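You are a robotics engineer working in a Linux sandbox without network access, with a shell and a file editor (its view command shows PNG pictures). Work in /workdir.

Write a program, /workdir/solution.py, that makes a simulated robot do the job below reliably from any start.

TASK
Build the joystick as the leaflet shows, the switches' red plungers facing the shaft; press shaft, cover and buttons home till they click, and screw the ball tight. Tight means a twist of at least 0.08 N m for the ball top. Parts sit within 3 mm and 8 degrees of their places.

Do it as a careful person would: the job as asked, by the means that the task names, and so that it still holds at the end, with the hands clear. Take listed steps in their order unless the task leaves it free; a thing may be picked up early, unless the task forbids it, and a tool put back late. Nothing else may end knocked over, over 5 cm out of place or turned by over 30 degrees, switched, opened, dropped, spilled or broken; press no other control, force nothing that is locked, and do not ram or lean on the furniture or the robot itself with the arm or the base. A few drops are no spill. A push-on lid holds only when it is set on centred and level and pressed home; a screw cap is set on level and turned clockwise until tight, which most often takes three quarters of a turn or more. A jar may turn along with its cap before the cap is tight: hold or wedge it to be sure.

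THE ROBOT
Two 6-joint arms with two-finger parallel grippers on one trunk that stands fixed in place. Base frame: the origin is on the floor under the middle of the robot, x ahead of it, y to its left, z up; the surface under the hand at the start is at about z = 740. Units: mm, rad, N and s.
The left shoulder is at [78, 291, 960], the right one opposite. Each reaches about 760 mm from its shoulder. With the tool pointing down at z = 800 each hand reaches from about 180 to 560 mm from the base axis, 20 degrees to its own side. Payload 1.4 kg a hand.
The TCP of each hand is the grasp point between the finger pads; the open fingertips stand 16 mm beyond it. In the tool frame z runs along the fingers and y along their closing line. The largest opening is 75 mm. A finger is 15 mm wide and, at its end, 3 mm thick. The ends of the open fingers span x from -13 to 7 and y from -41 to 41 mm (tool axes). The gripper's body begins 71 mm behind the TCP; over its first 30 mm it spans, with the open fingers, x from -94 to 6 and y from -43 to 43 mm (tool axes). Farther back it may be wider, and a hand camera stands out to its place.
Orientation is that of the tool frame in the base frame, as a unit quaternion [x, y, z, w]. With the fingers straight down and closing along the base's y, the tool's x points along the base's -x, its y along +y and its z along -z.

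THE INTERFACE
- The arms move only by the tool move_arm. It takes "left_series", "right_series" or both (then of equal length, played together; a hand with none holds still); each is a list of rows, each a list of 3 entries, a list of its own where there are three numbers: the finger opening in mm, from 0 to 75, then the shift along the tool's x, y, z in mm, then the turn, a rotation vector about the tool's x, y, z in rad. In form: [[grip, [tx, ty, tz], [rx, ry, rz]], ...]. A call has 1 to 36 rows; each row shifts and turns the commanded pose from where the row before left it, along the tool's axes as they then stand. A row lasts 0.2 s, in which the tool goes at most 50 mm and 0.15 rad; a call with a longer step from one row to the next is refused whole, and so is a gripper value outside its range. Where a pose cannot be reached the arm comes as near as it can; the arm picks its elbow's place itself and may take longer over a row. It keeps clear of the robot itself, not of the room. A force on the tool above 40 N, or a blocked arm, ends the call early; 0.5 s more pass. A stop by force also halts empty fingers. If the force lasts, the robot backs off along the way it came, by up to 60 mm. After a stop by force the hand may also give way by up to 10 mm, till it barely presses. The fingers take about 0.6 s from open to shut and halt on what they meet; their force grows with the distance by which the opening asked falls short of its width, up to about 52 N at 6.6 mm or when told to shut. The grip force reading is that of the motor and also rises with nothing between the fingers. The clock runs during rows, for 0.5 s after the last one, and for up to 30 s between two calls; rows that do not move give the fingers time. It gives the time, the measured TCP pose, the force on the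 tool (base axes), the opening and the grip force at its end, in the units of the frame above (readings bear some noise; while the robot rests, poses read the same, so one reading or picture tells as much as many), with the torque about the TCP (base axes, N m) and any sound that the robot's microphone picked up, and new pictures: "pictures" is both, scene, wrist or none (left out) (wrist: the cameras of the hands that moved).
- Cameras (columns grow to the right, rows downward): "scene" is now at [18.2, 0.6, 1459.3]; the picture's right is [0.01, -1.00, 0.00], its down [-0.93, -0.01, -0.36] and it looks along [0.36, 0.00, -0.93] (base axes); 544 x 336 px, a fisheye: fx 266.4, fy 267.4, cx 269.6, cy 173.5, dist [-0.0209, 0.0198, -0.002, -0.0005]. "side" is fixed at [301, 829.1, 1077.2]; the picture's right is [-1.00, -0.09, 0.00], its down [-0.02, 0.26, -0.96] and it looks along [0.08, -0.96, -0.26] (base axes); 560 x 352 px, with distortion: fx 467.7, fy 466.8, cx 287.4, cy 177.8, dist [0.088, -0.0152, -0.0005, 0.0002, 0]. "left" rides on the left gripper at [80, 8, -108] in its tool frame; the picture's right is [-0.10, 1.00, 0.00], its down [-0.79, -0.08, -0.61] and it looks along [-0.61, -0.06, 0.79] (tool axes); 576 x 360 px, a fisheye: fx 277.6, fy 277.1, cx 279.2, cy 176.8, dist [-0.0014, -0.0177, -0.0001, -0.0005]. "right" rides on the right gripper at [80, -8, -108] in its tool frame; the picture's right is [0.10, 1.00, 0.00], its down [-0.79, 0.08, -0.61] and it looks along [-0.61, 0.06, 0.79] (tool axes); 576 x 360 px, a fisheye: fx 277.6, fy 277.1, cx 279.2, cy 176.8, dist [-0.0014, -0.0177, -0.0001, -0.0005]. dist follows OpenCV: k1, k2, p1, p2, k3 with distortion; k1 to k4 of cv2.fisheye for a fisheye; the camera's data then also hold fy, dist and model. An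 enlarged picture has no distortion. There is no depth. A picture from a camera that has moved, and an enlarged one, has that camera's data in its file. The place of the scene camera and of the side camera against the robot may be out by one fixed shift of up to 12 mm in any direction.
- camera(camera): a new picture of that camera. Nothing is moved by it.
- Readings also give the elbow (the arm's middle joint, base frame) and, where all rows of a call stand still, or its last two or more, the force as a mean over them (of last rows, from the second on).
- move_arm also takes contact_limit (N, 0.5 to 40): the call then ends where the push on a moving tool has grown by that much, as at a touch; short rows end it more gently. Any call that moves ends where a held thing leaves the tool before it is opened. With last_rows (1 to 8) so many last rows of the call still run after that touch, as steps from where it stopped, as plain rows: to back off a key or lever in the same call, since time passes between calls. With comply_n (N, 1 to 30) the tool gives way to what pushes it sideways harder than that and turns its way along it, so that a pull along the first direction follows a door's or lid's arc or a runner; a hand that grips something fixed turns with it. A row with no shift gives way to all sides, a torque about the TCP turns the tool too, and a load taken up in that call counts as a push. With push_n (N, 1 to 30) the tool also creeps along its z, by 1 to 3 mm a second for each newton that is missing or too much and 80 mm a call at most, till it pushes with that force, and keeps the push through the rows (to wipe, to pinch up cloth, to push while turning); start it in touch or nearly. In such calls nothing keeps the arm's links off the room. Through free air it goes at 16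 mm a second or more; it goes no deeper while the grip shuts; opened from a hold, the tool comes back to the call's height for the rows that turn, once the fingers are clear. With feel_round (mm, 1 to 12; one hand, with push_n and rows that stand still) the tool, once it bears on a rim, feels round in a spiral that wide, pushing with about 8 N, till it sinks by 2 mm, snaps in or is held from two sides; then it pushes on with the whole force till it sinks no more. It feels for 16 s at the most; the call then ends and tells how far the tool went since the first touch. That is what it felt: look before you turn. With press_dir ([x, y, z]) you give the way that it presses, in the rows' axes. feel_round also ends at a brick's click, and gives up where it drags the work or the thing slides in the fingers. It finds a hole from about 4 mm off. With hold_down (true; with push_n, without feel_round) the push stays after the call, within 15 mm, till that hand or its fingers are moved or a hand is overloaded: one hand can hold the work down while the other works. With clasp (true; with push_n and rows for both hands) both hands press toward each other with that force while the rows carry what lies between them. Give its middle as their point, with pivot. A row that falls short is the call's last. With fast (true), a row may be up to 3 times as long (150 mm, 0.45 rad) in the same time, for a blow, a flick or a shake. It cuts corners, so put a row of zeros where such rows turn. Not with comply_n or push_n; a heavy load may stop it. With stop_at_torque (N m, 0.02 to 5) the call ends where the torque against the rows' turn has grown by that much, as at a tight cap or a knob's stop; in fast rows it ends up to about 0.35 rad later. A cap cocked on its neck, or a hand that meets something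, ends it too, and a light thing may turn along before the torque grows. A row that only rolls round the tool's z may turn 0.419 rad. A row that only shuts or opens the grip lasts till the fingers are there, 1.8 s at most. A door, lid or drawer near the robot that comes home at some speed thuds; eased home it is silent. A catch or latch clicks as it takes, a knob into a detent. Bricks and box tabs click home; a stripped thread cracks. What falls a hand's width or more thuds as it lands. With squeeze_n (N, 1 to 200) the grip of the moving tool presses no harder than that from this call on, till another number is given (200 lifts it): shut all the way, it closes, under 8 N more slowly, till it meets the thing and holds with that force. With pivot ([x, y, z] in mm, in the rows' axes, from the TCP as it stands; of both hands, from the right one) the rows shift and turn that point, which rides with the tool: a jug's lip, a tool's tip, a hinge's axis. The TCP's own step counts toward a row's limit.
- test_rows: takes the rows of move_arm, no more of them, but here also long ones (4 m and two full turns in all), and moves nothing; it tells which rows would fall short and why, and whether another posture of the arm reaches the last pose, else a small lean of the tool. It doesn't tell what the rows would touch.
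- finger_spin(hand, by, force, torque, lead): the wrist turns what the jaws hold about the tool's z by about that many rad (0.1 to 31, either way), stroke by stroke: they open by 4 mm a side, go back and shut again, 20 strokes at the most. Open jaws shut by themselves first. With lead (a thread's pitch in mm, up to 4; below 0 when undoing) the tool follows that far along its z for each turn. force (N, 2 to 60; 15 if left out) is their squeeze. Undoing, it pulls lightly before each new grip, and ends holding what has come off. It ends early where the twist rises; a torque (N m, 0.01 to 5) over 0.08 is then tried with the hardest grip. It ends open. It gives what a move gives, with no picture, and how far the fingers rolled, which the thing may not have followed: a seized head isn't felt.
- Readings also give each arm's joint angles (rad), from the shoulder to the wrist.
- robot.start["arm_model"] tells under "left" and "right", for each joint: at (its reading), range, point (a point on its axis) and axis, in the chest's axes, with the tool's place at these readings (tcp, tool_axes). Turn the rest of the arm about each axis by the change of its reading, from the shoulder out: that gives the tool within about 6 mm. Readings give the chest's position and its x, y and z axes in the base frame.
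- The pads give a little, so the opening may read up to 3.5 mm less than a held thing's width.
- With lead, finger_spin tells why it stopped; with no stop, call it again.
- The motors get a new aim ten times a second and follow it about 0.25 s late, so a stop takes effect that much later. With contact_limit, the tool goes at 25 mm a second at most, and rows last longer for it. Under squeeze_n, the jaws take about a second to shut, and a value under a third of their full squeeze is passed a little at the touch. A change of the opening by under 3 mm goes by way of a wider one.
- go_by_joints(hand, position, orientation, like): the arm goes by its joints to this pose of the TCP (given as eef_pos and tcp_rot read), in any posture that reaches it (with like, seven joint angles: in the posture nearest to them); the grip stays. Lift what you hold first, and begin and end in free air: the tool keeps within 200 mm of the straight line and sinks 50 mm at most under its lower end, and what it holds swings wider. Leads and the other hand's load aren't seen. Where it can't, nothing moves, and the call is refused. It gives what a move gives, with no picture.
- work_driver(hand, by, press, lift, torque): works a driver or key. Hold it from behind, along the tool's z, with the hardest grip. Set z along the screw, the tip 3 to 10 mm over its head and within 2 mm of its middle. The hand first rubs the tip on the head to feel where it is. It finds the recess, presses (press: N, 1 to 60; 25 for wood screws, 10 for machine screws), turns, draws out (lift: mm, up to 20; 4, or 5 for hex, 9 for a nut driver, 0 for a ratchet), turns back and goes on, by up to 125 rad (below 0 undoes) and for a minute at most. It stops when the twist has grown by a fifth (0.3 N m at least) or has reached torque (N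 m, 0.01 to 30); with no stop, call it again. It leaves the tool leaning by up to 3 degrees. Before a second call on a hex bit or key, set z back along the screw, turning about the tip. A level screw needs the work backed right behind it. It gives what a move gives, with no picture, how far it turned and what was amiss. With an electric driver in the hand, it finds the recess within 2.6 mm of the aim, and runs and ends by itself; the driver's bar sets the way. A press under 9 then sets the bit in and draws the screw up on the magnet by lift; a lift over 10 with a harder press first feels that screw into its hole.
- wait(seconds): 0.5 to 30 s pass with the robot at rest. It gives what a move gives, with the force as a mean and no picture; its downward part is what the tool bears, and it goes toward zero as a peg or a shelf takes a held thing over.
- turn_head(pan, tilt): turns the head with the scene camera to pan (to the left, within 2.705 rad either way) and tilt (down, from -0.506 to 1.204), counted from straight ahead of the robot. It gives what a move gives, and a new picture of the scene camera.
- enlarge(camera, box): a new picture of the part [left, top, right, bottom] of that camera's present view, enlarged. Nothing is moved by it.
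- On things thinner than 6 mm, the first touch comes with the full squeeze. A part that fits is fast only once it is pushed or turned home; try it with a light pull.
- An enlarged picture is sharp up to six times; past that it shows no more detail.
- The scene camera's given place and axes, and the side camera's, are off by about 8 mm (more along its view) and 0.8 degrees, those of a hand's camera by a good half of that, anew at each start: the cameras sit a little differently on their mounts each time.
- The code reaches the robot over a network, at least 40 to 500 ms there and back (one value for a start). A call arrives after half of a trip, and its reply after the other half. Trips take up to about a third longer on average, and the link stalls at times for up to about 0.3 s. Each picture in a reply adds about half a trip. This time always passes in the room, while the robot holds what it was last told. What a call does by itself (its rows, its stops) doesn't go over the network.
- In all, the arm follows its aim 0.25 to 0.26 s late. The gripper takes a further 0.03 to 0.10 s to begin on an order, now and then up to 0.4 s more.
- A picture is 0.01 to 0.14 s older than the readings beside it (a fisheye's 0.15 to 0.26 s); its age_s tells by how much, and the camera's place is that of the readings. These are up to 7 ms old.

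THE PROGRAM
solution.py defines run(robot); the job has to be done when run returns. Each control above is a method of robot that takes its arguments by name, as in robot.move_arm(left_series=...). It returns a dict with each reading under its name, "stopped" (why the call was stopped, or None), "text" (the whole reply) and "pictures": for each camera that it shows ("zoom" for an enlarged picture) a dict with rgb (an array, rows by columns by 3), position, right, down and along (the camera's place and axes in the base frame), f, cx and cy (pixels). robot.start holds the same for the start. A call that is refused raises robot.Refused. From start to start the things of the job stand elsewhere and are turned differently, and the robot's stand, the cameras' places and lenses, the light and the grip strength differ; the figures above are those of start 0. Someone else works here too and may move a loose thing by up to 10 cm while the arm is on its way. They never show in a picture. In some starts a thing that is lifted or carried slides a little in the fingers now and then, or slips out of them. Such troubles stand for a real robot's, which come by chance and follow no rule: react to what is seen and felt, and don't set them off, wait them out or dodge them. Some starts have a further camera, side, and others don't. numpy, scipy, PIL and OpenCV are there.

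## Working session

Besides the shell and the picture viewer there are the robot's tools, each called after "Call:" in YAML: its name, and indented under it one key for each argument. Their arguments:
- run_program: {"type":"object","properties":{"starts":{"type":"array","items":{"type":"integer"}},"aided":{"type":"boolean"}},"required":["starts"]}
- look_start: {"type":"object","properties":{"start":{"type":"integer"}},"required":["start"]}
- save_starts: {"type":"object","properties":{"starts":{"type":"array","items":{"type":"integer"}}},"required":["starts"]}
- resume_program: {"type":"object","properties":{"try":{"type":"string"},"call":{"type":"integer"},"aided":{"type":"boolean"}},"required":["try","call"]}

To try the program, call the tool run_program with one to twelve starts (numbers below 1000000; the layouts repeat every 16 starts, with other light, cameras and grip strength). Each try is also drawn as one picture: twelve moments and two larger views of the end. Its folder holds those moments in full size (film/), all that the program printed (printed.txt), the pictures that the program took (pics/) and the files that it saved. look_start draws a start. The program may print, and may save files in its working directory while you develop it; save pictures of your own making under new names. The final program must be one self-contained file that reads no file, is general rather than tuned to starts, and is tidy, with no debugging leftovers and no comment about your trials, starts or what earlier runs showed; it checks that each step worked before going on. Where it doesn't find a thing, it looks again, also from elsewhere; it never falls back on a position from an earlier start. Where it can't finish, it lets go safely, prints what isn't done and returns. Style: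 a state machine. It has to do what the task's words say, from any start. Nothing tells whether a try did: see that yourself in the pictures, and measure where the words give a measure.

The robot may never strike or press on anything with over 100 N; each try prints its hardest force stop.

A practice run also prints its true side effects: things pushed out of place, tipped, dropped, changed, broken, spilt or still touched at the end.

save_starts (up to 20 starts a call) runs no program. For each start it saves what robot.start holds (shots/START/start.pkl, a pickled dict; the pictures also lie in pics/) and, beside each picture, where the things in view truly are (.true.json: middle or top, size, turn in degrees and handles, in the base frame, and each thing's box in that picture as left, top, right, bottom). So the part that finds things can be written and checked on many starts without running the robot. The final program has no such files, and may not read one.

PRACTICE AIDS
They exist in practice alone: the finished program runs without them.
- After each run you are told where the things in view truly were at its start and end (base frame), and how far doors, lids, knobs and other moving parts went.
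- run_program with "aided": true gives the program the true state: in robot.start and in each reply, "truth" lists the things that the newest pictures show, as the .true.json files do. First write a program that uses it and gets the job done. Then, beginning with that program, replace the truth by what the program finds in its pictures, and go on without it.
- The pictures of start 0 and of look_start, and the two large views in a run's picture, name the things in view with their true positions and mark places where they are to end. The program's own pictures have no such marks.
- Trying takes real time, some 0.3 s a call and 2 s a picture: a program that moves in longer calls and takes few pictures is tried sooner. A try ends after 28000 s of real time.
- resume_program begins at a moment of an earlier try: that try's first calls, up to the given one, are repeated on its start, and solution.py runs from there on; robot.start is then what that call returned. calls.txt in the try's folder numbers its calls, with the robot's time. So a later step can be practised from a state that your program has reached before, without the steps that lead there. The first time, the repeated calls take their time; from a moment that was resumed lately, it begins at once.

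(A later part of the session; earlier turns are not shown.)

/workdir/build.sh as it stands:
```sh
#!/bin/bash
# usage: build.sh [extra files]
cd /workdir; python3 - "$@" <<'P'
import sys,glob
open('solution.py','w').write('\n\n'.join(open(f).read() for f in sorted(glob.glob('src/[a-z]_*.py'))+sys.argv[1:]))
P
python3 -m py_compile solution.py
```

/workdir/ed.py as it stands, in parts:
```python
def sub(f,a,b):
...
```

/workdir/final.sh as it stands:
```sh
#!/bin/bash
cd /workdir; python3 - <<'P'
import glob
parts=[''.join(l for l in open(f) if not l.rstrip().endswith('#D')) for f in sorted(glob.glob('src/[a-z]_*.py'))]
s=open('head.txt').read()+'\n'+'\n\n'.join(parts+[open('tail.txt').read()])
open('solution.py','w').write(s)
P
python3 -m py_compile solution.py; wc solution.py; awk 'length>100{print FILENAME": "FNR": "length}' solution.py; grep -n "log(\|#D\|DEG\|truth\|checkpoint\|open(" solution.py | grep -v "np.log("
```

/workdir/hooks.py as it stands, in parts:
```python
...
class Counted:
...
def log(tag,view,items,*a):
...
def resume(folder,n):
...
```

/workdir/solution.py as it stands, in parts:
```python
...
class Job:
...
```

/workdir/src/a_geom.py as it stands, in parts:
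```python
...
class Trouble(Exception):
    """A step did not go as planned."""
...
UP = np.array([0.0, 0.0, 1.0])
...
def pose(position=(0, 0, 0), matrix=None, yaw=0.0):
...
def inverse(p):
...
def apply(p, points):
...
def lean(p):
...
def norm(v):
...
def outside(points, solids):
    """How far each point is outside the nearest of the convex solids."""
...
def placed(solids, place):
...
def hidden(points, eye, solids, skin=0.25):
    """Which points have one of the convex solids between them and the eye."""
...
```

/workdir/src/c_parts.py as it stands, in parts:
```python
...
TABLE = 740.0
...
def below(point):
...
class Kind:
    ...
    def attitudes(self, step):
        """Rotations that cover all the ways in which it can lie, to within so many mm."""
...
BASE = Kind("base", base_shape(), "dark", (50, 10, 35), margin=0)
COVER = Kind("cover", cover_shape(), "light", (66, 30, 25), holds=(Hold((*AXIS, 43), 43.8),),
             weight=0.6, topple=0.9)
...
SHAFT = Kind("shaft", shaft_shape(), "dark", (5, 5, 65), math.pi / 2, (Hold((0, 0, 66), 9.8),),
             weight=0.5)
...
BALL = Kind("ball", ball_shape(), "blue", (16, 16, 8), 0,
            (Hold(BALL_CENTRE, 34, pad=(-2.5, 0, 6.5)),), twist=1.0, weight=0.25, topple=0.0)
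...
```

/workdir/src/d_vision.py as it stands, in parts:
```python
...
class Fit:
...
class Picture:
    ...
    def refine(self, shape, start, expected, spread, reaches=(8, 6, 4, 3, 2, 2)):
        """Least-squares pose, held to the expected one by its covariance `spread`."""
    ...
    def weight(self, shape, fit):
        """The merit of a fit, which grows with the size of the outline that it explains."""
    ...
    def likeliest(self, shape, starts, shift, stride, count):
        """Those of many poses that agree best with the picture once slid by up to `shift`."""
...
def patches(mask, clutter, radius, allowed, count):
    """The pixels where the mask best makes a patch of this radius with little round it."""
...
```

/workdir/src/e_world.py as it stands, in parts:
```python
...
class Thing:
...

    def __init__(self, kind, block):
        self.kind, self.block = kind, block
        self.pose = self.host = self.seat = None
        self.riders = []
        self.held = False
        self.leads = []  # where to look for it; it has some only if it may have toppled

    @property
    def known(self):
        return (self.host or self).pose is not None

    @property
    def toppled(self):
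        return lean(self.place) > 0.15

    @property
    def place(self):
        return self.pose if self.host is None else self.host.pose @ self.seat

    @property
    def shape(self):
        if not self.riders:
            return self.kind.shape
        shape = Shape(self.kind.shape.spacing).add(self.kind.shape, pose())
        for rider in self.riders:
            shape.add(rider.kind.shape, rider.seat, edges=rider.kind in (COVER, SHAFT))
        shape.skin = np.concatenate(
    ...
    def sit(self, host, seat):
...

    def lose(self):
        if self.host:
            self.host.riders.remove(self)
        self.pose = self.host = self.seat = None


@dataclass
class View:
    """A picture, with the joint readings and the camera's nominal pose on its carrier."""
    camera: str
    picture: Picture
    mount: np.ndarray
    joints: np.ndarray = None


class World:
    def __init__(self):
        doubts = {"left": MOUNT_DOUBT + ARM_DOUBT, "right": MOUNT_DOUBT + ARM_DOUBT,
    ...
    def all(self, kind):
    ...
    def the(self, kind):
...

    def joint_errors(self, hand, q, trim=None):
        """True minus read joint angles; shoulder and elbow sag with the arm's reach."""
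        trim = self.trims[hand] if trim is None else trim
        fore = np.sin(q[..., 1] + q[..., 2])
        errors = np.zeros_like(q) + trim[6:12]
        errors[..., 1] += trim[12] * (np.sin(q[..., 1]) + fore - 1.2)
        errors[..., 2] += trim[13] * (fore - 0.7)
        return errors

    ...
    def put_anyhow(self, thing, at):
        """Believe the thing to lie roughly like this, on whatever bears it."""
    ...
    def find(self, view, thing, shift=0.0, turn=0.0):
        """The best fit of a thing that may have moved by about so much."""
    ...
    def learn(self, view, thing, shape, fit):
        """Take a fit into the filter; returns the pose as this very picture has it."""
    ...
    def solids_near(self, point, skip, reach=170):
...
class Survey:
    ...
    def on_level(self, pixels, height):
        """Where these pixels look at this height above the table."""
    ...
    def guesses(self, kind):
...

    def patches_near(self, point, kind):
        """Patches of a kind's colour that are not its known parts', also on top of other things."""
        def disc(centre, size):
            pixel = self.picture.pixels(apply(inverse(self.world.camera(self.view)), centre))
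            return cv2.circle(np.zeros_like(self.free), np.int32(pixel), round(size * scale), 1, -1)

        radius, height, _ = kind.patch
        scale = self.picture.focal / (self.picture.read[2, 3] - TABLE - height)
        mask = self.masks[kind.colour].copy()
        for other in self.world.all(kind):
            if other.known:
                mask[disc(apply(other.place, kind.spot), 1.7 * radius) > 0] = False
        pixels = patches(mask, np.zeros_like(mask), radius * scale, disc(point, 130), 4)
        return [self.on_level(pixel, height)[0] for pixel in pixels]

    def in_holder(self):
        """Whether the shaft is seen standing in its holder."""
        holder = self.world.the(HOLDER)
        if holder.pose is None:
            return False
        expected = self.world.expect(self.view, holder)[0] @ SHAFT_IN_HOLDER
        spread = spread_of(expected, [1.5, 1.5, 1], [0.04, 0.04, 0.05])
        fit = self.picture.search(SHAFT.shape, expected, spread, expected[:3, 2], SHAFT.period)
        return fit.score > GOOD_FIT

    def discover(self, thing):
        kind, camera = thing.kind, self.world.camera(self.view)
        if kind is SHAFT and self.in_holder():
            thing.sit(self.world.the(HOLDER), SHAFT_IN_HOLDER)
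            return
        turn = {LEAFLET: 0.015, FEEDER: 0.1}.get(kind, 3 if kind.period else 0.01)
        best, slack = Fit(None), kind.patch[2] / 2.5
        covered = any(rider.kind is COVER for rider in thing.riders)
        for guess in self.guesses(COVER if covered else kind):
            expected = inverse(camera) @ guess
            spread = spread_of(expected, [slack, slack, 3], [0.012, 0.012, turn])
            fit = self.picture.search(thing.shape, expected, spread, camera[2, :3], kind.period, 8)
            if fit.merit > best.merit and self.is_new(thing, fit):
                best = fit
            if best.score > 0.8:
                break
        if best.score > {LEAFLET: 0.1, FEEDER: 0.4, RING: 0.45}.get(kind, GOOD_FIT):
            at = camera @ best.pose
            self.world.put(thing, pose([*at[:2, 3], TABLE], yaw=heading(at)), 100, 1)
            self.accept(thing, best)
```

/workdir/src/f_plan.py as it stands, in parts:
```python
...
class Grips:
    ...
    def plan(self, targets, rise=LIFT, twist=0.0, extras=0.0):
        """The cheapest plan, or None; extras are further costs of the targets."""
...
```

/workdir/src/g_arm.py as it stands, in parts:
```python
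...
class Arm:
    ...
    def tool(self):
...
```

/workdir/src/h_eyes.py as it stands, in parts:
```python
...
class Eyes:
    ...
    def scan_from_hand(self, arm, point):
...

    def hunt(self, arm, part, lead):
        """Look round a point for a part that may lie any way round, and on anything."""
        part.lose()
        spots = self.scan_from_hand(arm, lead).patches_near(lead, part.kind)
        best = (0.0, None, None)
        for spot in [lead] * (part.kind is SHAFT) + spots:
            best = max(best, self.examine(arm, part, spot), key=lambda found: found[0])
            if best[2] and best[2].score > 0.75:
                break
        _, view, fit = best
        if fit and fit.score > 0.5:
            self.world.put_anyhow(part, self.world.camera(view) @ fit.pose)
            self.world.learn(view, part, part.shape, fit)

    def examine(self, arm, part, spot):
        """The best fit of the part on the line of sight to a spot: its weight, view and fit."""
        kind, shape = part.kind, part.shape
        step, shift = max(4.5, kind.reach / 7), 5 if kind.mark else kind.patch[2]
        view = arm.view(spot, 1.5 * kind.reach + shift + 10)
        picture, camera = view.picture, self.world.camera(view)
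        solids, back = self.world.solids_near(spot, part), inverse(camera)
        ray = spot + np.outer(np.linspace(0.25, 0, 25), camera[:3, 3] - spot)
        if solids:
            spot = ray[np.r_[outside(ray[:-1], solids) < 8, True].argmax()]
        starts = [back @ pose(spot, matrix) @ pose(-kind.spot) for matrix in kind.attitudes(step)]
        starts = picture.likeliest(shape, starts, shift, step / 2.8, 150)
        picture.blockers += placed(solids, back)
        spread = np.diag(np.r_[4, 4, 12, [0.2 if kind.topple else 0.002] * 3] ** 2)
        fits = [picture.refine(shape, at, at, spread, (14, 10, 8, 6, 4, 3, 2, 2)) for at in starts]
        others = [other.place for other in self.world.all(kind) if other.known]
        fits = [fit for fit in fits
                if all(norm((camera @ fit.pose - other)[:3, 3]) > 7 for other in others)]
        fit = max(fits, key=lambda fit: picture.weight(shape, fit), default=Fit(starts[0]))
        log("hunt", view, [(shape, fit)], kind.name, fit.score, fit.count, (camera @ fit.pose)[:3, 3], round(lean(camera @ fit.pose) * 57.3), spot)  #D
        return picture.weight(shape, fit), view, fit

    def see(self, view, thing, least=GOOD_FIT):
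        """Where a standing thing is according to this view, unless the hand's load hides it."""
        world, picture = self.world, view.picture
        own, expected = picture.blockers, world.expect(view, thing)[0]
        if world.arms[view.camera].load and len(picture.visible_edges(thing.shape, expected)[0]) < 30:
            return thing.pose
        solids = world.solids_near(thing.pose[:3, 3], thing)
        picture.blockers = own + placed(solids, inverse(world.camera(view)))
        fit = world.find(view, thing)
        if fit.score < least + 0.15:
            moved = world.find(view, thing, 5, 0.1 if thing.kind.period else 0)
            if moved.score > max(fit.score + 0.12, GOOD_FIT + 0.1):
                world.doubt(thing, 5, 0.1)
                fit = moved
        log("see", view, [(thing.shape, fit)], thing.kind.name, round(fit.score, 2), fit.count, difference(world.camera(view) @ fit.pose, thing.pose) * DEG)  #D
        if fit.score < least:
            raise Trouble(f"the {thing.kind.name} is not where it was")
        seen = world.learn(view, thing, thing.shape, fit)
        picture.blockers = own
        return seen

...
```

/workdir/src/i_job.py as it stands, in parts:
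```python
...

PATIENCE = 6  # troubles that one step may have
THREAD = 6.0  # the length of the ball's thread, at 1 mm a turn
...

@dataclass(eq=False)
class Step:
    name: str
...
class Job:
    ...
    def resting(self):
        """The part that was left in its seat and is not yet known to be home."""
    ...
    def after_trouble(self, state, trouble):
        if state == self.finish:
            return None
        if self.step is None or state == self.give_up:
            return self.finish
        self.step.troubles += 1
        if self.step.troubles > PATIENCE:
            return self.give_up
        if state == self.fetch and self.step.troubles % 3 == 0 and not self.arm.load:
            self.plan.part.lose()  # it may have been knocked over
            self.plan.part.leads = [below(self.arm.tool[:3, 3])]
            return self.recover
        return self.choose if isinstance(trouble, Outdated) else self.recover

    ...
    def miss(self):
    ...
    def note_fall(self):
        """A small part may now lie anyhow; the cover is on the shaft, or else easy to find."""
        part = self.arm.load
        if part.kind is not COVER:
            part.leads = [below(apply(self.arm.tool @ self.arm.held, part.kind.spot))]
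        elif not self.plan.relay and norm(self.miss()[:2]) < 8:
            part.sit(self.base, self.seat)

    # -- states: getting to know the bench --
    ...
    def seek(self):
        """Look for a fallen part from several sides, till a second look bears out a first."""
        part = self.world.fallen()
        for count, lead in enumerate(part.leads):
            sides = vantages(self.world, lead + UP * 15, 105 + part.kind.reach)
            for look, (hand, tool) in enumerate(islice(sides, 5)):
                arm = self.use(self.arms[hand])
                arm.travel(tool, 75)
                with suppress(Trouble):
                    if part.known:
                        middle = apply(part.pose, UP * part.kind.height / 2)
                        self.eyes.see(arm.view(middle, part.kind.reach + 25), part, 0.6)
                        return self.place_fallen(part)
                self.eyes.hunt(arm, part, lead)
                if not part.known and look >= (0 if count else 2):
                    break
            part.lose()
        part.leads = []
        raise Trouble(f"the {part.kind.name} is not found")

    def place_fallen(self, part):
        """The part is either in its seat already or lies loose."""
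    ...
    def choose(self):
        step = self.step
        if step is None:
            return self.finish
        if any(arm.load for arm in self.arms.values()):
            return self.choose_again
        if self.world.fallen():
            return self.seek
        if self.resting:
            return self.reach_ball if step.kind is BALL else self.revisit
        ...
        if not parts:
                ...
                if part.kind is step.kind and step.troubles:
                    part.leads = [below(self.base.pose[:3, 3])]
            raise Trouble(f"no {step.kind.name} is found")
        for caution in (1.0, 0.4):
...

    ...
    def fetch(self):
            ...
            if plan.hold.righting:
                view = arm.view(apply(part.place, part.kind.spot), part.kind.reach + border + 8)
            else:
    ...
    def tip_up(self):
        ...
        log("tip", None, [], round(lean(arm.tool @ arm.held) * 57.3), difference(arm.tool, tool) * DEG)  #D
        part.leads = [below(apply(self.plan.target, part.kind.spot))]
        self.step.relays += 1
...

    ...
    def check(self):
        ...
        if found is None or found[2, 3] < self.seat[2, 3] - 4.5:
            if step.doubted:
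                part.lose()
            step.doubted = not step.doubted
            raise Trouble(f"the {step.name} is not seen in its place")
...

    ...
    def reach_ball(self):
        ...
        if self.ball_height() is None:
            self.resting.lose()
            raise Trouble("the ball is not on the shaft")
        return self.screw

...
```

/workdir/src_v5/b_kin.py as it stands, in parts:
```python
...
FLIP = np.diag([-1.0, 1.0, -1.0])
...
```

View /workdir/pics/m.png

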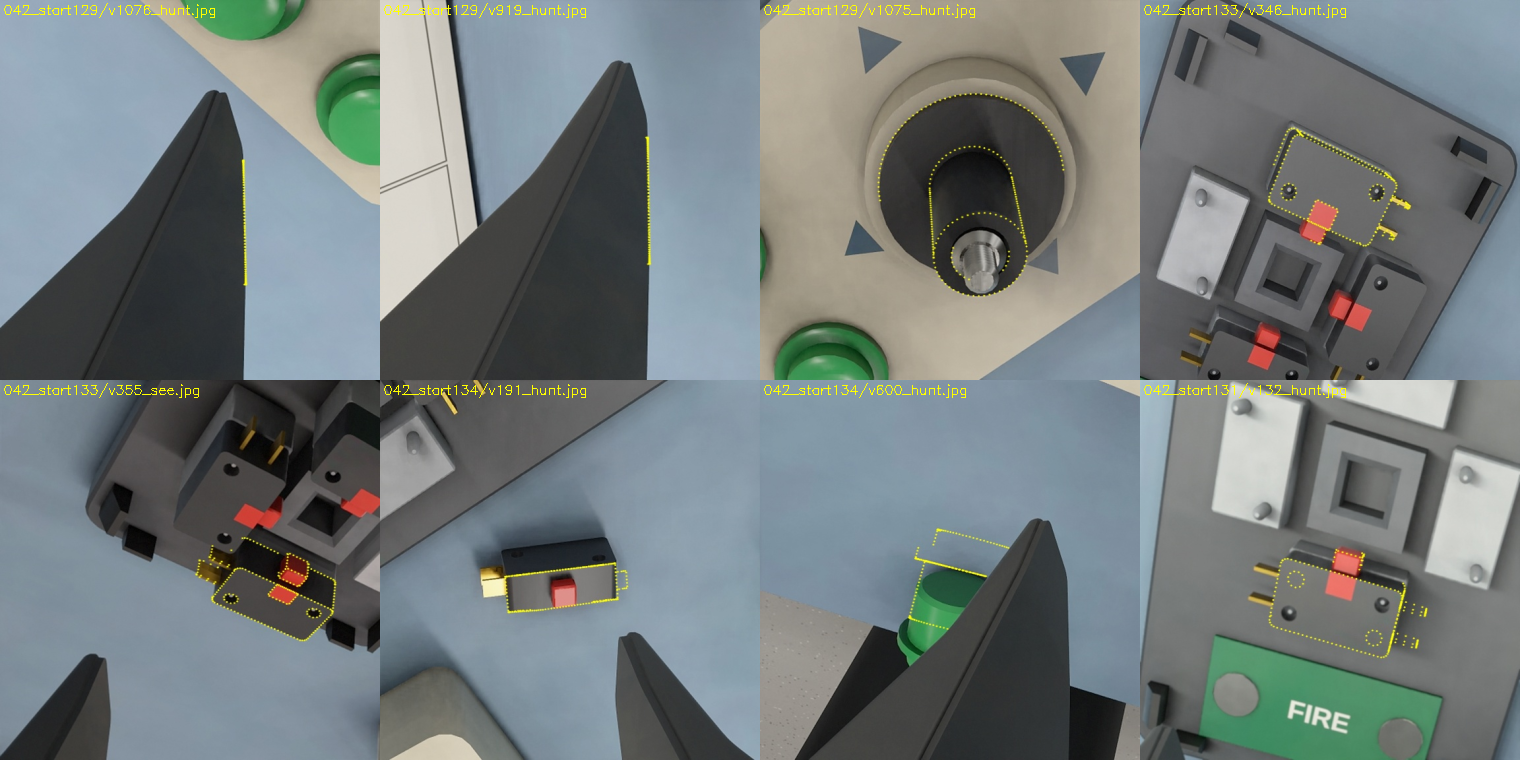

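```bash
cd /workdir && rm -rf src_v6 && cp -r src src_v6 && cat ed.py && sed -n 1,248p src/a_geom.py
```

```text
def sub(f,a,b):
    f=f if '.' in f else [x for x in __import__('glob').glob('/workdir/src/*.py') if x.split('/')[-1][0]==f][0]
    s=open(f).read();assert s.count(a)==1,(f,s.count(a),a);open(f,'w').write(s.replace(a,b))
import math
from contextlib import suppress
from dataclasses import dataclass, field, replace
from functools import cached_property, lru_cache
from itertools import islice, product

import cv2
import numpy as np
from scipy.spatial import ConvexHull, cKDTree
from scipy.spatial.transform import Rotation


class Trouble(Exception):
    """A step did not go as planned."""


class Outdated(Trouble):
    """A closer look shows that the plan no longer fits."""


# ----------------------------------------------------------------------------
# Poses: 4 x 4 matrices, lengths in mm, angles in rad
# ----------------------------------------------------------------------------

UP = np.array([0.0, 0.0, 1.0])


def rot(vector):
    return cv2.Rodrigues(np.asarray(vector, float))[0]


def rotvec(matrix):
    return Rotation.from_matrix(matrix).as_rotvec()


def pose(position=(0, 0, 0), matrix=None, yaw=0.0):
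    out = np.eye(4)
    out[:3, :3] = rot(UP * yaw) if matrix is None else matrix
    out[:3, 3] = position
    return out


def inverse(p):
    return np.linalg.inv(p)


def apply(p, points):
    return np.asarray(points, float) @ p[:3, :3].T + p[:3, 3]


def shifted(p, by):
    out = np.array(p)
    out[..., :3, 3] += by
    return out


def nudged(p, step):
    """The pose shifted by step[:3] and turned about its own origin by step[3:]."""
    return pose(p[:3, 3] + step[:3], rot(step[3:]) @ p[:3, :3])


def difference(a, b):
    """The step that nudges pose b into pose a."""
    return np.r_[a[:3, 3] - b[:3, 3], rotvec(a[:3, :3] @ b[:3, :3].T)]


def heading(p):
    return math.atan2(p[1, 0] - p[0, 1], p[0, 0] + p[1, 1])


def lean(p):
    return math.acos(np.clip(p[2, 2], -1, 1))


def wrap(angle, period=2 * math.pi):
    return (angle + period / 2) % period - period / 2


def swing(a, b):
    """The least rotation that turns direction a into direction b."""
    axis = np.cross(a, b)
    size = np.linalg.norm(axis)
    return rot(axis * math.atan2(size, np.dot(a, b)) / max(size, 1e-12))


def norm(v):
    return float(np.linalg.norm(v))


# ----------------------------------------------------------------------------
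# Shapes: the edges that a camera sees of a thing, and the solids that hide them
# ----------------------------------------------------------------------------


def circle(radius, centre=(0, 0), count=24):
    a = np.arange(count) * 2 * math.pi / count
    return np.c_[np.cos(a), np.sin(a)] * radius + centre


def rectangle(width, depth, centre=(0, 0), corner=0.0):
    points = []
    for k, (sx, sy) in enumerate([(1, 1), (-1, 1), (-1, -1), (1, -1)]):
        for a in np.linspace(0, math.pi / 2, 5 if corner else 1) + k * math.pi / 2:
            points.append([sx * (width / 2 - corner) + corner * math.cos(a),
                           sy * (depth / 2 - corner) + corner * math.sin(a)])
    return np.array(points) + centre


def at_height(outline, z):
    return np.c_[outline, np.full(len(outline), float(z))]


def hull(points):
    """The planes (outward normal, offset) round these points."""
    return np.unique(ConvexHull(points).equations.round(5), axis=0)


def outside(points, solids):
    """How far each point is outside the nearest of the convex solids."""
    return np.min([(planes[:, :-1] @ points.T + planes[:, -1:]).max(0) for planes in solids], 0)


def placed(solids, place):
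    back = inverse(place)
    return [planes @ back for planes in solids]


def hidden(points, eye, solids, skin=0.25):
    """Which points have one of the convex solids between them and the eye."""
    out = np.zeros(len(points), bool)
    rays = eye - points
    for planes in solids:
        depth = points @ planes[:, :3].T + planes[:, 3] + skin
        rate = rays @ planes[:, :3].T
        rate[np.abs(rate) < 1e-9] = 1e-9
        cross = -depth / rate
        enter = np.where(rate < 0, cross, 0).max(1)
        leave = np.where(rate > 0, cross, 1).min(1)
        out |= np.maximum(enter, 0) < np.minimum(leave, 1)
    return out


class Shape:
    def __init__(self, spacing):
        self.spacing = spacing
        self.points = np.zeros((0, 3))
        self.tangents = np.zeros((0, 3))
        self.cones = []
        self.balls = []
        self.solids = []

    def line(self, a, b):
        a, b = np.array(a, float), np.array(b, float)
        count = max(1, round(norm(b - a) / self.spacing))
        along = (np.arange(count)[:, None] + 0.5) / count
        self.points = np.r_[self.points, a + along * (b - a)]
        self.tangents = np.r_[self.tangents, np.tile((b - a) / norm(b - a), (count, 1))]

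    def lines(self, corners):
        for a, b in zip(corners, corners[1:]):
            self.line(a, b)

    def loop(self, outline, z):
        self.lines(at_height(np.r_[outline, outline[:1]], z))

    def ring(self, radius, z, centre=(0, 0)):
        unit = circle(1, count=max(10, round(2 * math.pi * radius / self.spacing)))
        self.points = np.r_[self.points, at_height(unit * radius + centre, z)]
        self.tangents = np.r_[self.tangents, at_height(unit[:, ::-1] * [-1, 1], 0)]

    def solid(self, outline, bottom, top):
        self.solids.append(hull(np.r_[at_height(outline, bottom), at_height(outline, top)]))

    def block(self, width, depth, bottom, top, centre=(0, 0), corner=0.0, foot=True):
        outline = rectangle(width, depth, centre, corner)
        self.solid(outline, bottom, top)
        self.loop(outline, top)
        if foot:
            self.loop(outline, bottom)
        for x, y in rectangle(width - 2 * corner, depth - 2 * corner, centre):
            self.cones.append((x, y, corner, bottom, corner, top))

    def cone(self, low, high, centre=(0, 0), rims=(True, True)):
        """A piece of a turned part from (radius, z) low to (radius, z) high."""
        self.cones.append((*centre, *low, *high))
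        self.solids.append(hull(np.concatenate(
            [at_height(circle(r, centre, 20), z) for r, z in (low, high)])))
        for (r, z), drawn in zip((low, high), rims):
            if drawn:
                self.ring(r, z, centre)

    def add(self, other, place, edges=True):
        self.solids += placed(other.solids, place)
        if edges:
            self.points = np.r_[self.points, apply(place, other.points)]
            self.tangents = np.r_[self.tangents, other.tangents @ place[:3, :3].T]
            for x, y, r0, z0, r1, z1 in other.cones:
                x, y, z = apply(place, [x, y, 0])
                self.cones.append((x, y, r0, z0 + z, r1, z1 + z))
            self.balls += [(apply(place, centre), radius) for centre, radius in other.balls]
        return self

    @cached_property
    def skin(self):
        """Points spread over the surface, for keeping clear of it."""
        rim = np.concatenate([self.edges(eye)[0] for eye in np.r_[np.eye(3), -np.eye(3)] * 1e3])
        step = float(np.clip(np.ptp(rim, axis=0).max() / 30, 3, 14))
        grid = np.mgrid[tuple(slice(a, b + step, step) for a, b in zip(rim.min(0), rim.max(0)))]
        grid = grid.reshape(3, -1).T
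        points = [rim]
        for planes in self.solids:
            depths = grid @ planes[:, :3].T + planes[:, 3]
            depth, normals = depths.max(1), planes[depths.argmax(1), :3]
            near = np.abs(depth) <= step / 2
            points.append(grid[near] - depth[near, None] * normals[near])
        points = np.concatenate(points)
        return points[np.unique((points / step).round(), axis=0, return_index=True)[1]]

    @cached_property
    def envelope(self):
        """A convex solid of few faces round the whole shape."""
        normals = np.r_[at_height(circle(1, count=12), 0), [UP, -UP]]
        return np.c_[normals, -(self.skin @ normals.T).max(0)]

    def edges(self, eye):
        """Points and directions of all edges and outlines for an eye there."""
        points, tangents = [self.points], [self.tangents]
        for x, y, r0, z0, r1, z1 in self.cones:
            reach = math.hypot(eye[0] - x, eye[1] - y)
            ratio = (r0 + (r1 - r0) * (eye[2] - z0) / (z1 - z0)) / max(reach, 1e-6)
            if abs(ratio) >= 1:
                continue
            count = max(1, round((z1 - z0) / self.spacing))
            along = (np.arange(count)[:, None] + 0.5) / count
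            for side in (1, -1) if r0 + r1 else (1,):
                a = math.atan2(eye[1] - y, eye[0] - x) + side * math.acos(ratio)
                low = np.array([x + r0 * math.cos(a), y + r0 * math.sin(a), z0])
                run = np.array([x + r1 * math.cos(a), y + r1 * math.sin(a), z1]) - low
                points.append(low + along * run)
                tangents.append(np.tile(run / norm(run), (count, 1)))
        for centre, radius in self.balls:
            away = norm(eye - centre)
            frame = swing(UP, (eye - centre) / away)
            unit = circle(1, count=round(2 * math.pi * radius / self.spacing))
            rim = radius * math.sqrt(max(1 - (radius / away) ** 2, 0))
            points.append(centre + at_height(unit * rim, radius ** 2 / away) @ frame.T)
            tangents.append(at_height(unit[:, ::-1] * [-1, 1], 0) @ frame.T)
        return np.concatenate(points), np.concatenate(tangents)
```

```bash
cd /workdir && cat src/b_kin.py | sed -n 75,130p; ls runs/042_start133/pics | sed -n 1,400p | tr '\n' ' ' | cut -c1-1500
```

```text
    """Fingers down, the camera looking along yaw; tilt leans the fingertips that way."""
    return pose(position, rot(UP * yaw) @ rot([0, -tilt, 0]) @ FLIP)


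def read_joints(hand, reply):
    """Joint angles from a reply, sharpened by the finer reading of the TCP's place."""
    side = SIDES[hand]
    a = reply[hand + "_joint angles"]
    q = np.array([-side * a[0], a[1], a[3], a[4], side * (a[5] - math.pi / 2), side * a[6]])
    lever = jacobian(side, q)[:3]
    miss = np.array(reply[hand + "_eef_pos"]) - forward(side, q)[:3, 3]
    return q + lever.T @ np.linalg.solve(lever @ lever.T + np.eye(3) * 150 ** 2, miss)


# ----------------------------------------------------------------------------
# The gripper, in the tool frame
# ----------------------------------------------------------------------------

TIP = 16.0
CAMERA = (80.0, 0.0, -108.0)
# Sections through a finger: z, its back edge's x, its inner and its outer face's y.
FINGER = [(TIP, -5.5, 0, 2.8), (-12, -31, 0.7, 7.6), (-37, -54, 2.1, 18), (-52, -98, 3, 26),
          (-71, -98, 3, 26)]


def box(xs, ys, zs):
    return np.array([[x, y, z] for x in xs for y in ys for z in zs], float)


HAND_BOXES = [box((-98, 8), (-46, 46), (-57, -112)), box((-80, -8), (-36, 36), (-112, -280)),
              box((0, 96), (-22, 22), (-93, -124))]
HAND_SOLIDS = [hull(corners) for corners in HAND_BOXES]


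@lru_cache
def finger_solids(gap):
    return [hull([[x, side * (gap / 2 + y), z] for z, back, *faces in pair
                  for x in (back, 5.3) for y in faces])
            for side in (1, -1) for pair in zip(FINGER, FINGER[1:])]


def gripper_corners(gap):
    return np.concatenate(HAND_BOXES + [box((back, 5.3), (-gap / 2 - y, gap / 2 + y), [z])
                                        for z, back, _, y in FINGER])


def finger_outline(gap):
    """The edges of the fingers that the hand's own camera sees against the table."""
    shape = Shape(1.0)
    for side in (1, -1):
        for corners in ([(4.88, 3.18, 13), (5.0, 7.55, -12), (5.1, 14.96, -30)],
                        [(4.87, 0.6, 15.3), (4.87, 2.2, 15.3)], [(3, 0, 15.3), (-4.1, 0, 15.3)],
                        [(-6.1, 0, 15), (-16.8, -0.08, 3), (-34.9, 1.02, -17)]):
            shape.spacing = max(0.4, norm(np.subtract(corners[0], corners[1])) / 14)
            shape.lines([(x, side * (gap / 2 + y), z) for x, y, z in corners])
    return shape
000_left.json 000_left.png 000_right.json 000_right.png 000_scene.json 000_scene.png 000_side.json 000_side.png 003_zoom.json 003_zoom.png 006_zoom.json 006_zoom.png 009_zoom.json 009_zoom.png 012_zoom.json 012_zoom.png 013_scene.json 013_scene.png 014_zoom.json 014_zoom.png 015_zoom.json 015_zoom.png 016_zoom.json 016_zoom.png 017_zoom.json 017_zoom.png 018_zoom.json 018_zoom.png 019_zoom.json 019_zoom.png 026_zoom.json 026_zoom.png 035_zoom.json 035_zoom.png 047_zoom.json 047_zoom.png 051_zoom.json 051_zoom.png 062_zoom.json 062_zoom.png 065_zoom.json 065_zoom.png 072_zoom.json 072_zoom.png 077_zoom.json 077_zoom.png 086_zoom.json 086_zoom.png 090_zoom.json 090_zoom.png 101_zoom.json 101_zoom.png 103_zoom.json 103_zoom.png 109_zoom.json 109_zoom.png 114_zoom.json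 114_zoom.png 119_zoom.json 119_zoom.png 121_zoom.json 121_zoom.png 136_scene.json 136_scene.png 137_zoom.json 137_zoom.png 138_zoom.json 138_zoom.png 139_zoom.json 139_zoom.png 140_zoom.json 140_zoom.png 141_zoom.json 141_zoom.png 142_zoom.json 142_zoom.png 147_zoom.json 147_zoom.png 148_zoom.json 148_zoom.png 149_zoom.json 149_zoom.png 150_zoom.json 150_zoom.png 155_zoom.json 155_zoom.png 165_zoom.json 165_zoom.png 168_zoom.json 168_zoom.png 196_zoom.json 196_zoom.png 197_zoom.json 197_zoom.png 198_zoom.json 198_zoom.png 203_zoom.json 203_zoom.png 204_zoom.json 204_zoom.png 205_zoom.json 205_zoom.png 209_zoom.json 209_zoom.png 210_zoom.json 210_zoom.png 211_zoom.json 211_zoom.png 216_scene.json 216_scene.png 217_z
```

```bash
cd /workdir && python3 - <<'P'
from ed import sub
# parts
sub('c','''    @property
    def spot(self):
        return np.array(self.mark or (0, 0, self.height / 2))
''','''    @property
    def middle(self):
        return UP * self.height / 2

    @property
    def clues(self):
        """The patches that give it away however it lies."""
        if self.mark:
            return [Clue(self.colour, self.patch[0], np.array(self.mark), 5),
                    Clue("dark", self.reach / 2, self.middle, 7)]
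        return [Clue(self.colour, self.patch[0], self.middle, self.patch[2])]
''')
sub('c','''@dataclass(eq=False)
class Kind:''','''@dataclass
class Clue:
    """A patch of colour on a part: how large, where on the part, and give or take how much."""
    colour: str
    radius: float
    point: np.ndarray
    slack: float


@dataclass(eq=False)
class Kind:''')
# world
sub('e','''    @property
    def place(self):''','''    @property
    def covered(self):
        return any(rider.kind is COVER for rider in (self.host or self).riders)

    @property
    def place(self):''')
sub('e','''    def lose(self):
        if self.host:
            self.host.riders.remove(self)
        self.pose = self.host = self.seat = None
''','''    def lose(self):
        if self.host:
            self.host.riders.remove(self)
        self.pose = self.host = self.seat = None

    def fall(self, near):
        self.lose()
        self.leads = [below(near)]
''')
sub('e','''    def joint_errors(self, hand''','''    def is_taken(self, part, at):
        """Whether another part of this kind is known to lie there."""
        kind = part.kind
        return any(norm(apply(at, kind.middle) - apply(other.place, kind.middle)) < 0.7 * kind.reach
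                   for other in self.all(kind) if other is not part and other.known)

    def joint_errors(self, hand''')
a=open('src/e_world.py').read()
i=a.index('    def patches_near(');j=a.index('    def in_holder(')
a=a[:i]+'''    def patches_near(self, point, kind, clue):
        """Where a clue shows, but for on the fingers and on known things that look alike."""
        back, solids = inverse(self.world.camera(self.view)), list(self.picture.blockers)
        for other in self.world.things:
            dark = clue.colour == "dark" and other.kind.clues[-1].colour == "dark"
            if other.known and (other.kind is kind or dark and not other.covered):
                solids += placed([other.kind.shape.envelope], back @ other.place)
        pixels = np.mgrid[:self.free.shape[1]:6, :self.free.shape[0]:6].T
        spots = self.on_level(pixels.reshape(-1, 2), 0)
        wanted = np.linalg.norm(spots - point, axis=1) < 130
        wanted[wanted] = ~hidden(apply(back, spots[wanted]), np.zeros(3), solids, skin=-2.5)
        wanted = cv2.resize(np.uint8(wanted).reshape(pixels.shape[:2]), self.picture.size.tolist())
        height = kind.patch[1]
        scale = self.picture.focal / (self.picture.read[2, 3] - TABLE - height)
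        found = patches(self.masks[clue.colour] * wanted, 0 * wanted, clue.radius * scale, 1, 3)
        return [self.on_level(pixel, height)[0] for pixel in found]

'''+a[j:]
open('src/e_world.py','w').write(a)
sub('e','''        covered = any(rider.kind is COVER for rider in thing.riders)
        for guess in self.guesses(COVER if covered else kind):''','''        for guess in self.guesses(COVER if thing.covered else kind):''')
# eyes
a=open('src/h_eyes.py').read()
i=a.index('    def hunt(');j=a.index('    def see(self')
a=a[:i]+'''    def hunt(self, arm, part, lead):
        """Look round a point for a part that may lie any way round, and on anything."""
        part.lose()
        survey, base = self.scan_from_hand(arm, lead), self.world.the(BASE)
        if base.known and norm(below(base.pose[:3, 3]) - lead) < BASE.radius:
            with suppress(Trouble):
                self.see(survey.view, base)
        best = (0.0, None, Fit(None))
        for clue in part.kind.clues:
            for spot in [lead] * (part.kind is SHAFT) + survey.patches_near(lead, part.kind, clue):
                if best[2].score < 0.75:
                    best = max(best, self.examine(arm, part, clue, spot), key=lambda item: item[0])
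        _, view, fit = best
        if fit.score > 0.5:
            self.world.put_anyhow(part, self.world.camera(view) @ fit.pose)
            self.world.learn(view, part, part.shape, fit)

    def examine(self, arm, part, clue, spot):
        """The best fit of the part on the line of sight to a spot: its weight, view and fit."""
        def best_from(starts):
            fits = [picture.refine(shape, at, at, spread, (14, 10, 8, 6, 4, 3, 2, 2))
                    for at in starts]
            return max((fit for fit in fits
                        if fit.count > 90 and not self.world.is_taken(part, camera @ fit.pose)),
                       key=lambda fit: picture.weight(shape, fit), default=Fit(starts[0]))

        kind, shape, step = part.kind, part.shape, max(4.5, part.kind.reach / 7)
        view = arm.view(spot, 1.5 * kind.reach + clue.slack + 10)
        picture, camera = view.picture, self.world.camera(view)
        solids, back = self.world.solids_near(spot, part), inverse(camera)
        ray = spot + np.outer(np.linspace(0.25, 0, 25), camera[:3, 3] - spot)
        if solids:
            spot = ray[np.r_[outside(ray[:-1], solids) < 8, True].argmax()]
        starts = [back @ pose(spot, matrix) @ pose(-clue.point) for matrix in kind.attitudes(step)]
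        starts = picture.likeliest(shape, starts, clue.slack, step / 2.8, 150)
        picture.blockers += placed(solids, back)
        spread = np.diag(np.r_[4, 4, 12, [0.2 if kind.topple else 0.002] * 3] ** 2)
        fit = best_from(starts)
        if kind.topple > 3:
            fit = best_from([fit.pose, fit.pose @ pose(2 * kind.middle, FLIP)])
        log("hunt", view, [(shape, fit)], kind.name, clue.colour, fit.score, fit.count, (camera @ fit.pose)[:3, 3], round(lean(camera @ fit.pose) * 57.3), spot)  #D
        return picture.weight(shape, fit), view, fit

'''+a[j:]
open('src/h_eyes.py','w').write(a)
# job
sub('i','PATIENCE = 6','PATIENCE = 8')
sub('i','''            self.plan.part.lose()  # it may have been knocked over
            self.plan.part.leads = [below(self.arm.tool[:3, 3])]
''','''            self.plan.part.fall(self.arm.tool[:3, 3])  # it may have been knocked over
''')
sub('i','''        """A small part may now lie anyhow; the cover is on the shaft, or else easy to find."""
        part = self.arm.load
        if part.kind is not COVER:
            part.leads = [below(apply(self.arm.tool @ self.arm.held, part.kind.spot))]
        elif not self.plan.relay and norm(self.miss()[:2]) < 8:
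            part.sit(self.base, self.seat)
''','''        """A part that was over its seat is looked for there first; the cover is easy to find."""
        part = self.arm.load
        if part.kind not in (SHAFT, BALL) and not self.plan.relay and norm(self.miss()[:2]) < 8:
            part.sit(self.base, self.seat)
        elif part.kind is not COVER:
            part.fall(apply(self.arm.tool @ self.arm.held, part.kind.middle))
''')
sub('i','''                        middle = apply(part.pose, UP * part.kind.height / 2)
                        self.eyes.see(arm.view(middle, part.kind.reach + 25), part, 0.6)
                        return self.place_fallen(part)
''','''                        view = arm.view(apply(part.pose, part.kind.middle), part.kind.reach + 25)
                        if not self.world.is_taken(part, self.eyes.see(view, part, 0.6)):
                            return self.place_fallen(part)
''')
sub('i','''                view = arm.view(apply(part.place, part.kind.spot), part.kind.reach + border + 8)''',
'''                view = arm.view(apply(part.place, part.kind.middle), part.kind.reach + border + 6)''')
sub('i','''        part.leads = [below(apply(self.plan.target, part.kind.spot))]''','''        part.fall(apply(self.plan.target, part.kind.middle))''')
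sub('i','''                    part.leads = [below(self.base.pose[:3, 3])]''','''                    part.fall(self.base.pose[:3, 3])''')
sub('i','''            if step.doubted:
                part.lose()
''','''            if step.doubted:
                part.fall(part.place[:3, 3])
''')
sub('i','''            self.resting.lose()
            raise Trouble("the ball is not on the shaft")''','''            self.resting.fall(centre)
            raise Trouble("the ball is not on the shaft")''')
P
grep -n "\.spot\|^FLIP" src/*.py; cat runs/042_start133/calls.txt | sed -n 160,200p | cut -c1-150; ls runs/042_start133/s1[5-9]*.state; ls runs/042_start133/pics | grep "^1[6-9]"| tr '\n' ' '
```

```text
src/b_kin.py:8:FLIP = np.diag([-1.0, 1.0, -1.0])
160 340.6 s move_arm
161 345.0 s move_arm
162 349.6 s move_arm
163 353.3 s move_arm
164 354.5 s go_by_joints
165 355.6 s move_arm
166 355.9 s enlarge
167 356.5 s enlarge
168 357.1 s enlarge
169 362.0 s move_arm
170 363.1 s go_by_joints
171 364.1 s move_arm
172 364.6 s enlarge
173 365.2 s enlarge
174 365.8 s enlarge
175 373.2 s move_arm
176 374.2 s go_by_joints
177 375.4 s move_arm
178 375.8 s enlarge
179 376.4 s enlarge
180 376.9 s enlarge
181 382.8 s move_arm
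182 384.0 s go_by_joints
183 385.1 s move_arm
184 386.4 s turn_head
185 387.0 s enlarge
186 387.7 s enlarge
187 388.2 s enlarge
188 388.9 s enlarge
189 389.4 s enlarge
190 390.0 s enlarge
191 396.5 s move_arm
192 397.6 s go_by_joints
193 398.7 s move_arm
194 399.1 s enlarge
195 399.7 s enlarge
196 400.2 s enlarge
197 407.1 s move_arm
198 408.2 s go_by_joints
199 409.3 s move_arm
200 411.8 s move_arm
runs/042_start133/s152.state
runs/042_start133/s162.state
runs/042_start133/s180.state
runs/042_start133/s190.state
165_zoom.json 165_zoom.png 168_zoom.json 168_zoom.png 196_zoom.json 196_zoom.png 197_zoom.json 197_zoom.png 198_zoom.json 198_zoom.png 
```

```bash
cd /workdir && cat > go.py <<'P'
def run(robot):
    global R
    R=Counted(robot);job,st=resume('042_start133',162)
    acc=job.accept
    def accept():
        acc();return None
    job.accept=accept
    job.run(st)
P
./build.sh hooks.py go.py
```

```text
(no output)
```

Call:
resume_program:
  try: "042_start133"
  call: 162
  aided: true

```text
start 133: the program crashed; ended at 344 s after 0 calls; force stops 0; side effects: none; picture: runs/043_start133/film.png
truly, at the start (base frame, mm): joystick base middle [354.0, -82.0, 756.0], turned -90.0 degrees; micro switch middle [242.0, -109.0, 745.0], turned -54.0 degrees; micro switch middle [488.0, -127.0, 745.0], turned -92.0 degrees; micro switch middle [479.0, -50.0, 745.0], turned 124.0 degrees; micro switch middle [245.0, -307.0, 745.0], turned -126.0 degrees; actuator ring middle [238.0, -224.0, 746.0], turned 55.0 degrees; dust sleeve middle [321.0, -314.0, 756.0], turned 18.0 degrees; steel shaft middle [432.0, -186.0, 791.0], turned -87.0 degrees; joystick cover middle [434.0, 70.0, 764.0], turned -123.0 degrees; fire button middle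 [301.0, 63.0, 754.0], turned -62.0 degrees; fire button middle [245.0, 46.0, 754.0], turned -40.0 degrees; ball top middle [366.0, -212.0, 757.0], turned -29.0 degrees; parts holder middle [434.0, -213.0, 748.0], turned -87.0 degrees; address label middle [463.0, 285.0, 815.0], turned -90.0 degrees; label feeder middle [507.0, 285.0, 777.0], turned -90.0 degrees; brown mailer right inner wall middle [324.0, 406.0, 741.0], turned to 0.0 degrees (shut 90.0, open 0.0)
truly, at the end (base frame, mm): joystick base middle [354.0, -82.0, 756.0], turned -90.0 degrees; micro switch middle [347.0, -79.0, 769.0], turned 90.0 degrees; micro switch middle [379.0, -313.0, 745.0], turned 148.0 degrees; micro switch middle [479.0, -50.0, 745.0], turned 124.0 degrees; micro switch middle [367.0, -105.0, 769.0], turned -180.0 degrees; actuator ring middle [238.0, -224.0, 746.0], turned 55.0 degrees; dust sleeve middle [321.0, -314.0, 756.0], turned 18.0 degrees; steel shaft middle [432.0, -186.0, 791.0], turned -87.0 degrees; joystick cover middle [434.0, 70.0, 764.0], turned -123.0 degrees; fire button middle [301.0, 63.0, 754.0], turned -62.0 degrees; fire button middle [245.0, 46.0, 754.0], turned -40.0 degrees; ball top middle [366.0, -212.0, 757.0], turned -29.0 degrees; parts holder middle [434.0, -213.0, 748.0], turned -87.0 degrees; brown mailer right front ear middle [247.0, 473.0, 741.0], turned to -0.0 degrees (shut 90.0, open 0.0); brown mailer right wall top middle [324.0, 435.0, 741.0], turned to 0.0 degrees (shut 90.0, open 0.0); brown mailer right inner wall middle [324.0, 406.0, 741.0], turned to 0.0 degrees (shut 90.0, open 0.0)
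truly, parts that move: brown mailer right inner wall turns from 90 (shut) to 0 (open) degrees: 0 at the start, 0 to 0 on the way, 0 at the end; brown mailer right front ear turns from 90 (shut) to 0 (open) degrees: -0 at the start, -0 to -0 on the way, -0 at the end; brown mailer right wall top turns from 90 (shut) to 0 (open) degrees: 0 at the start, 0 to 0 on the way, 0 at the end; brown mailer right outer wall turns from 90 (shut) to 0 (open) degrees: -0 at the start, -0 to -0 on the way, -0 at the end
== seek call 162 clock 0 real 296
Traceback (most recent call last):
  File "solution.py", line 2718, in run
    job.run(st)
    ~~~~~~~^^^^
  File "solution.py", line 2078, in run
    checkpoint(self, state)  #D
    ~~~~~~~~~~^^^^^^^^^^^^^
  File "solution.py", line 2685, in checkpoint
    with open(f's{R.n:03d}.state','wb') as f: Pk(f).dump((job,state.__name__))
                                              ~~~~~~~~~~^^^^^^^^^^^^^^^^^^^^^^
AttributeError: Can't get local object 'run.<locals>.accept'
```

```bash
cd /workdir && cat > go.py <<'P'
def run(robot):
    global R
    R=Counted(robot);job,st=resume('042_start133',162)
    acc=Job.accept
    def accept(self):
        acc(self);return None
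    Job.accept=accept
    job.run(st)
P
./build.sh hooks.py go.py; grep -c "" solution.py; grep -n "def fall\|def is_taken\|def clues" solution.py
```

```text
2718
582:    def clues(self):
962:    def fall(self, near):
1007:    def fallen(self):
1010:    def is_taken(self, part, at):
```

Call:
resume_program:
  try: "042_start133"
  call: 162
  aided: true

```text
start 133: the program ran to its end; ended at 443 s after 37 calls; force stops 0; side effects: none; picture: runs/044_start133/film.png
truly, at the start (base frame, mm): joystick base middle [354.0, -82.0, 756.0], turned -90.0 degrees; micro switch middle [242.0, -109.0, 745.0], turned -54.0 degrees; micro switch middle [488.0, -127.0, 745.0], turned -92.0 degrees; micro switch middle [479.0, -50.0, 745.0], turned 124.0 degrees; micro switch middle [245.0, -307.0, 745.0], turned -126.0 degrees; actuator ring middle [238.0, -224.0, 746.0], turned 55.0 degrees; dust sleeve middle [321.0, -314.0, 756.0], turned 18.0 degrees; steel shaft middle [432.0, -186.0, 791.0], turned -87.0 degrees; joystick cover middle [434.0, 70.0, 764.0], turned -123.0 degrees; fire button middle [301.0, 63.0, 754.0], turned -62.0 degrees; fire button middle [245.0, 46.0, 754.0], turned -40.0 degrees; ball top middle [366.0, -212.0, 757.0], turned -29.0 degrees; parts holder middle [434.0, -213.0, 748.0], turned -87.0 degrees; address label middle [463.0, 285.0, 815.0], turned -90.0 degrees; label feeder middle [507.0, 285.0, 777.0], turned -90.0 degrees; brown mailer right inner wall middle [324.0, 406.0, 741.0], turned to 0.0 degrees (shut 90.0, open 0.0)
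truly, at the end (base frame, mm): joystick base middle [354.0, -82.0, 756.0], turned -90.0 degrees; micro switch middle [347.0, -79.0, 769.0], turned 90.0 degrees; micro switch middle [392.0, -85.0, 769.0], turned -90.0 degrees; micro switch middle [479.0, -50.0, 745.0], turned 124.0 degrees; micro switch middle [367.0, -105.0, 769.0], turned -180.0 degrees; actuator ring middle [238.0, -224.0, 746.0], turned 55.0 degrees; dust sleeve middle [321.0, -314.0, 756.0], turned 18.0 degrees; steel shaft middle [432.0, -186.0, 791.0], turned -87.0 degrees; joystick cover middle [434.0, 70.0, 764.0], turned -123.0 degrees; fire button middle [301.0, 63.0, 754.0], turned -62.0 degrees; fire button middle [245.0, 46.0, 754.0], turned -40.0 degrees; ball top middle [366.0, -212.0, 757.0], turned -29.0 degrees; parts holder middle [434.0, -213.0, 748.0], turned -87.0 degrees; brown mailer right front ear middle [247.0, 473.0, 741.0], turned to -0.0 degrees (shut 90.0, open 0.0); brown mailer right wall top middle [324.0, 435.0, 741.0], turned to 0.0 degrees (shut 90.0, open 0.0); brown mailer right inner wall middle [324.0, 406.0, 741.0], turned to 0.0 degrees (shut 90.0, open 0.0)
truly, parts that move: brown mailer right inner wall turns from 90 (shut) to 0 (open) degrees: 0 at the start, 0 to 0 on the way, 0 at the end; brown mailer right front ear turns from 90 (shut) to 0 (open) degrees: -0 at the start, -0 to -0 on the way, -0 at the end; brown mailer right wall top turns from 90 (shut) to 0 (open) degrees: 0 at the start, 0 to 0 on the way, 0 at the end
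== seek call 162 clock 0 real 2
168 survey []
169 hunt switch red 0.84 296 [ 391.7 -311.   740.3] 1 [ 395.5 -305.2  749. ]
173 see switch 0.82 316 [-0.7 -2.1 -0.5  0.1 -0.3 -0.4]
173 fallen switch [ 391. -312.  740.] 1 [ 235.5  -15.   -24.7    0.2   -0.1 -121.5]
   T ('k base', 354, -82, 756, -90, 0) ('switch', 347, -79, 769, 90, 0) ('switch', 379, -313, 745, 148, 0) ('switch', 479, -50, 745, 124, 0) ('switch', 367, -105, 769, -180, 0) ('r ring', 238, -224, 746, 55, 0) ('sleeve', 321, -314, 756, 18, 0) (' shaft', 432, -186, 791, -87, 0) (' cover', 434, 70, 764, -123, 0) ('button', 301, 63, 754, -62, 0) ('button', 245, 46, 754, -40, 0) ('ll top', 366, -212, 757, -29, 0) ('holder', 434, -213, 748, -87, 0)
== choose call 173 clock 382 real 57
173 plan switch 3 switch right (0, 2.1, 8) -0.0 1.96 [ 391. -312.  740.] False 0.0 1.0
== fetch call 173 clock 382 real 57
177 see switch 0.91 317 [ 1.   1.  -0.1 -0.2  0.2  0.1]
179 see switch 0.84 297 [0.7 0.2 0.  0.1 0.1 0. ]
180 down [-2.9  1.6 -0.2  0.2  0.6  0.1] [0.3 4.6 1.7 0.9 1.9 2. ]
181 down [-3.   1.3 -1.4  0.2  0.6  0.2] [-0.3  3.3  0.9 -0.4  1.   1.6]
182 down [-1.2  1.1 -2.   0.2  0.3  0. ] [-0.7  1.3  0.9 -0.4  0.1  1.9]
183 grip 19.9 20.2
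== carry call 184 clock 406 real 75
188 slid 0.85 0.87 [-1.1 -0.2  0.1  0.4 -0.1 -0.3]
188 load switch 0.85 268 [-1.  -0.2 -0.1  0.3  0.   0.1]
188 see base 0.74 564 [-0.9  1.7 -0.5 -0.1  0.2  0.9]
== align call 188 clock 414 real 88
190 slid 0.81 0.82 [-0.3  0.   0.6  0.4 -0.5 -0.4]
190 load switch 0.81 287 [ 0.2  0.   0.   0.1 -0.  -0.3]
190 see base 0.72 524 [ 0.1  0.4 -0.5 -0.1  0.2 -0. ]
190 hover [-0.   0.1 15.7  0.3 -0.3  0.6] [-0.5  3.1 -0.3  0.5 -0.1  1.3]
== insert call 190 clock 420 real 97
192 peck [-0.2 -0.3  1.9 -0.   0.1  0.1] [3.9 2.4 0.5]
== lower call 192 clock 429 real 108
195 slid 0.82 0.83 [ 0.2  0.1 -0.1  0.3 -0.  -0.1]
195 load switch 0.82 284 [ 0.2  0.2 -0.   0.1 -0.  -0.1]
195 see base 0.67 477 [ 0.2 -0.   0.2 -0.4 -0.1  0.2]
195 seen [-0.4 -0.4  0.8  0.3  0.1 -0.1] [-0.2 -0.3  4.1]
== release call 195 clock 434 real 120
== check call 198 clock 443 real 127
199 see base 0.66 418 [-0.3 -0.  -0.3 -0.   0.  -0.3]
199 seated switch 0.83 296 [ 0.5 -0.   1.5  0.5  0.6  0.1]
== accept call 199 clock 443 real 130
   T ('k base', 354, -82, 756, -90, 0) ('switch', 347, -79, 769, 90, 0) ('switch', 392, -85, 769, -90, 0) ('switch', 367, -105, 769, -180, 0)
Not done: switch 4, shaft, ring, cover, button 1, button 2, sleeve, ball
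```

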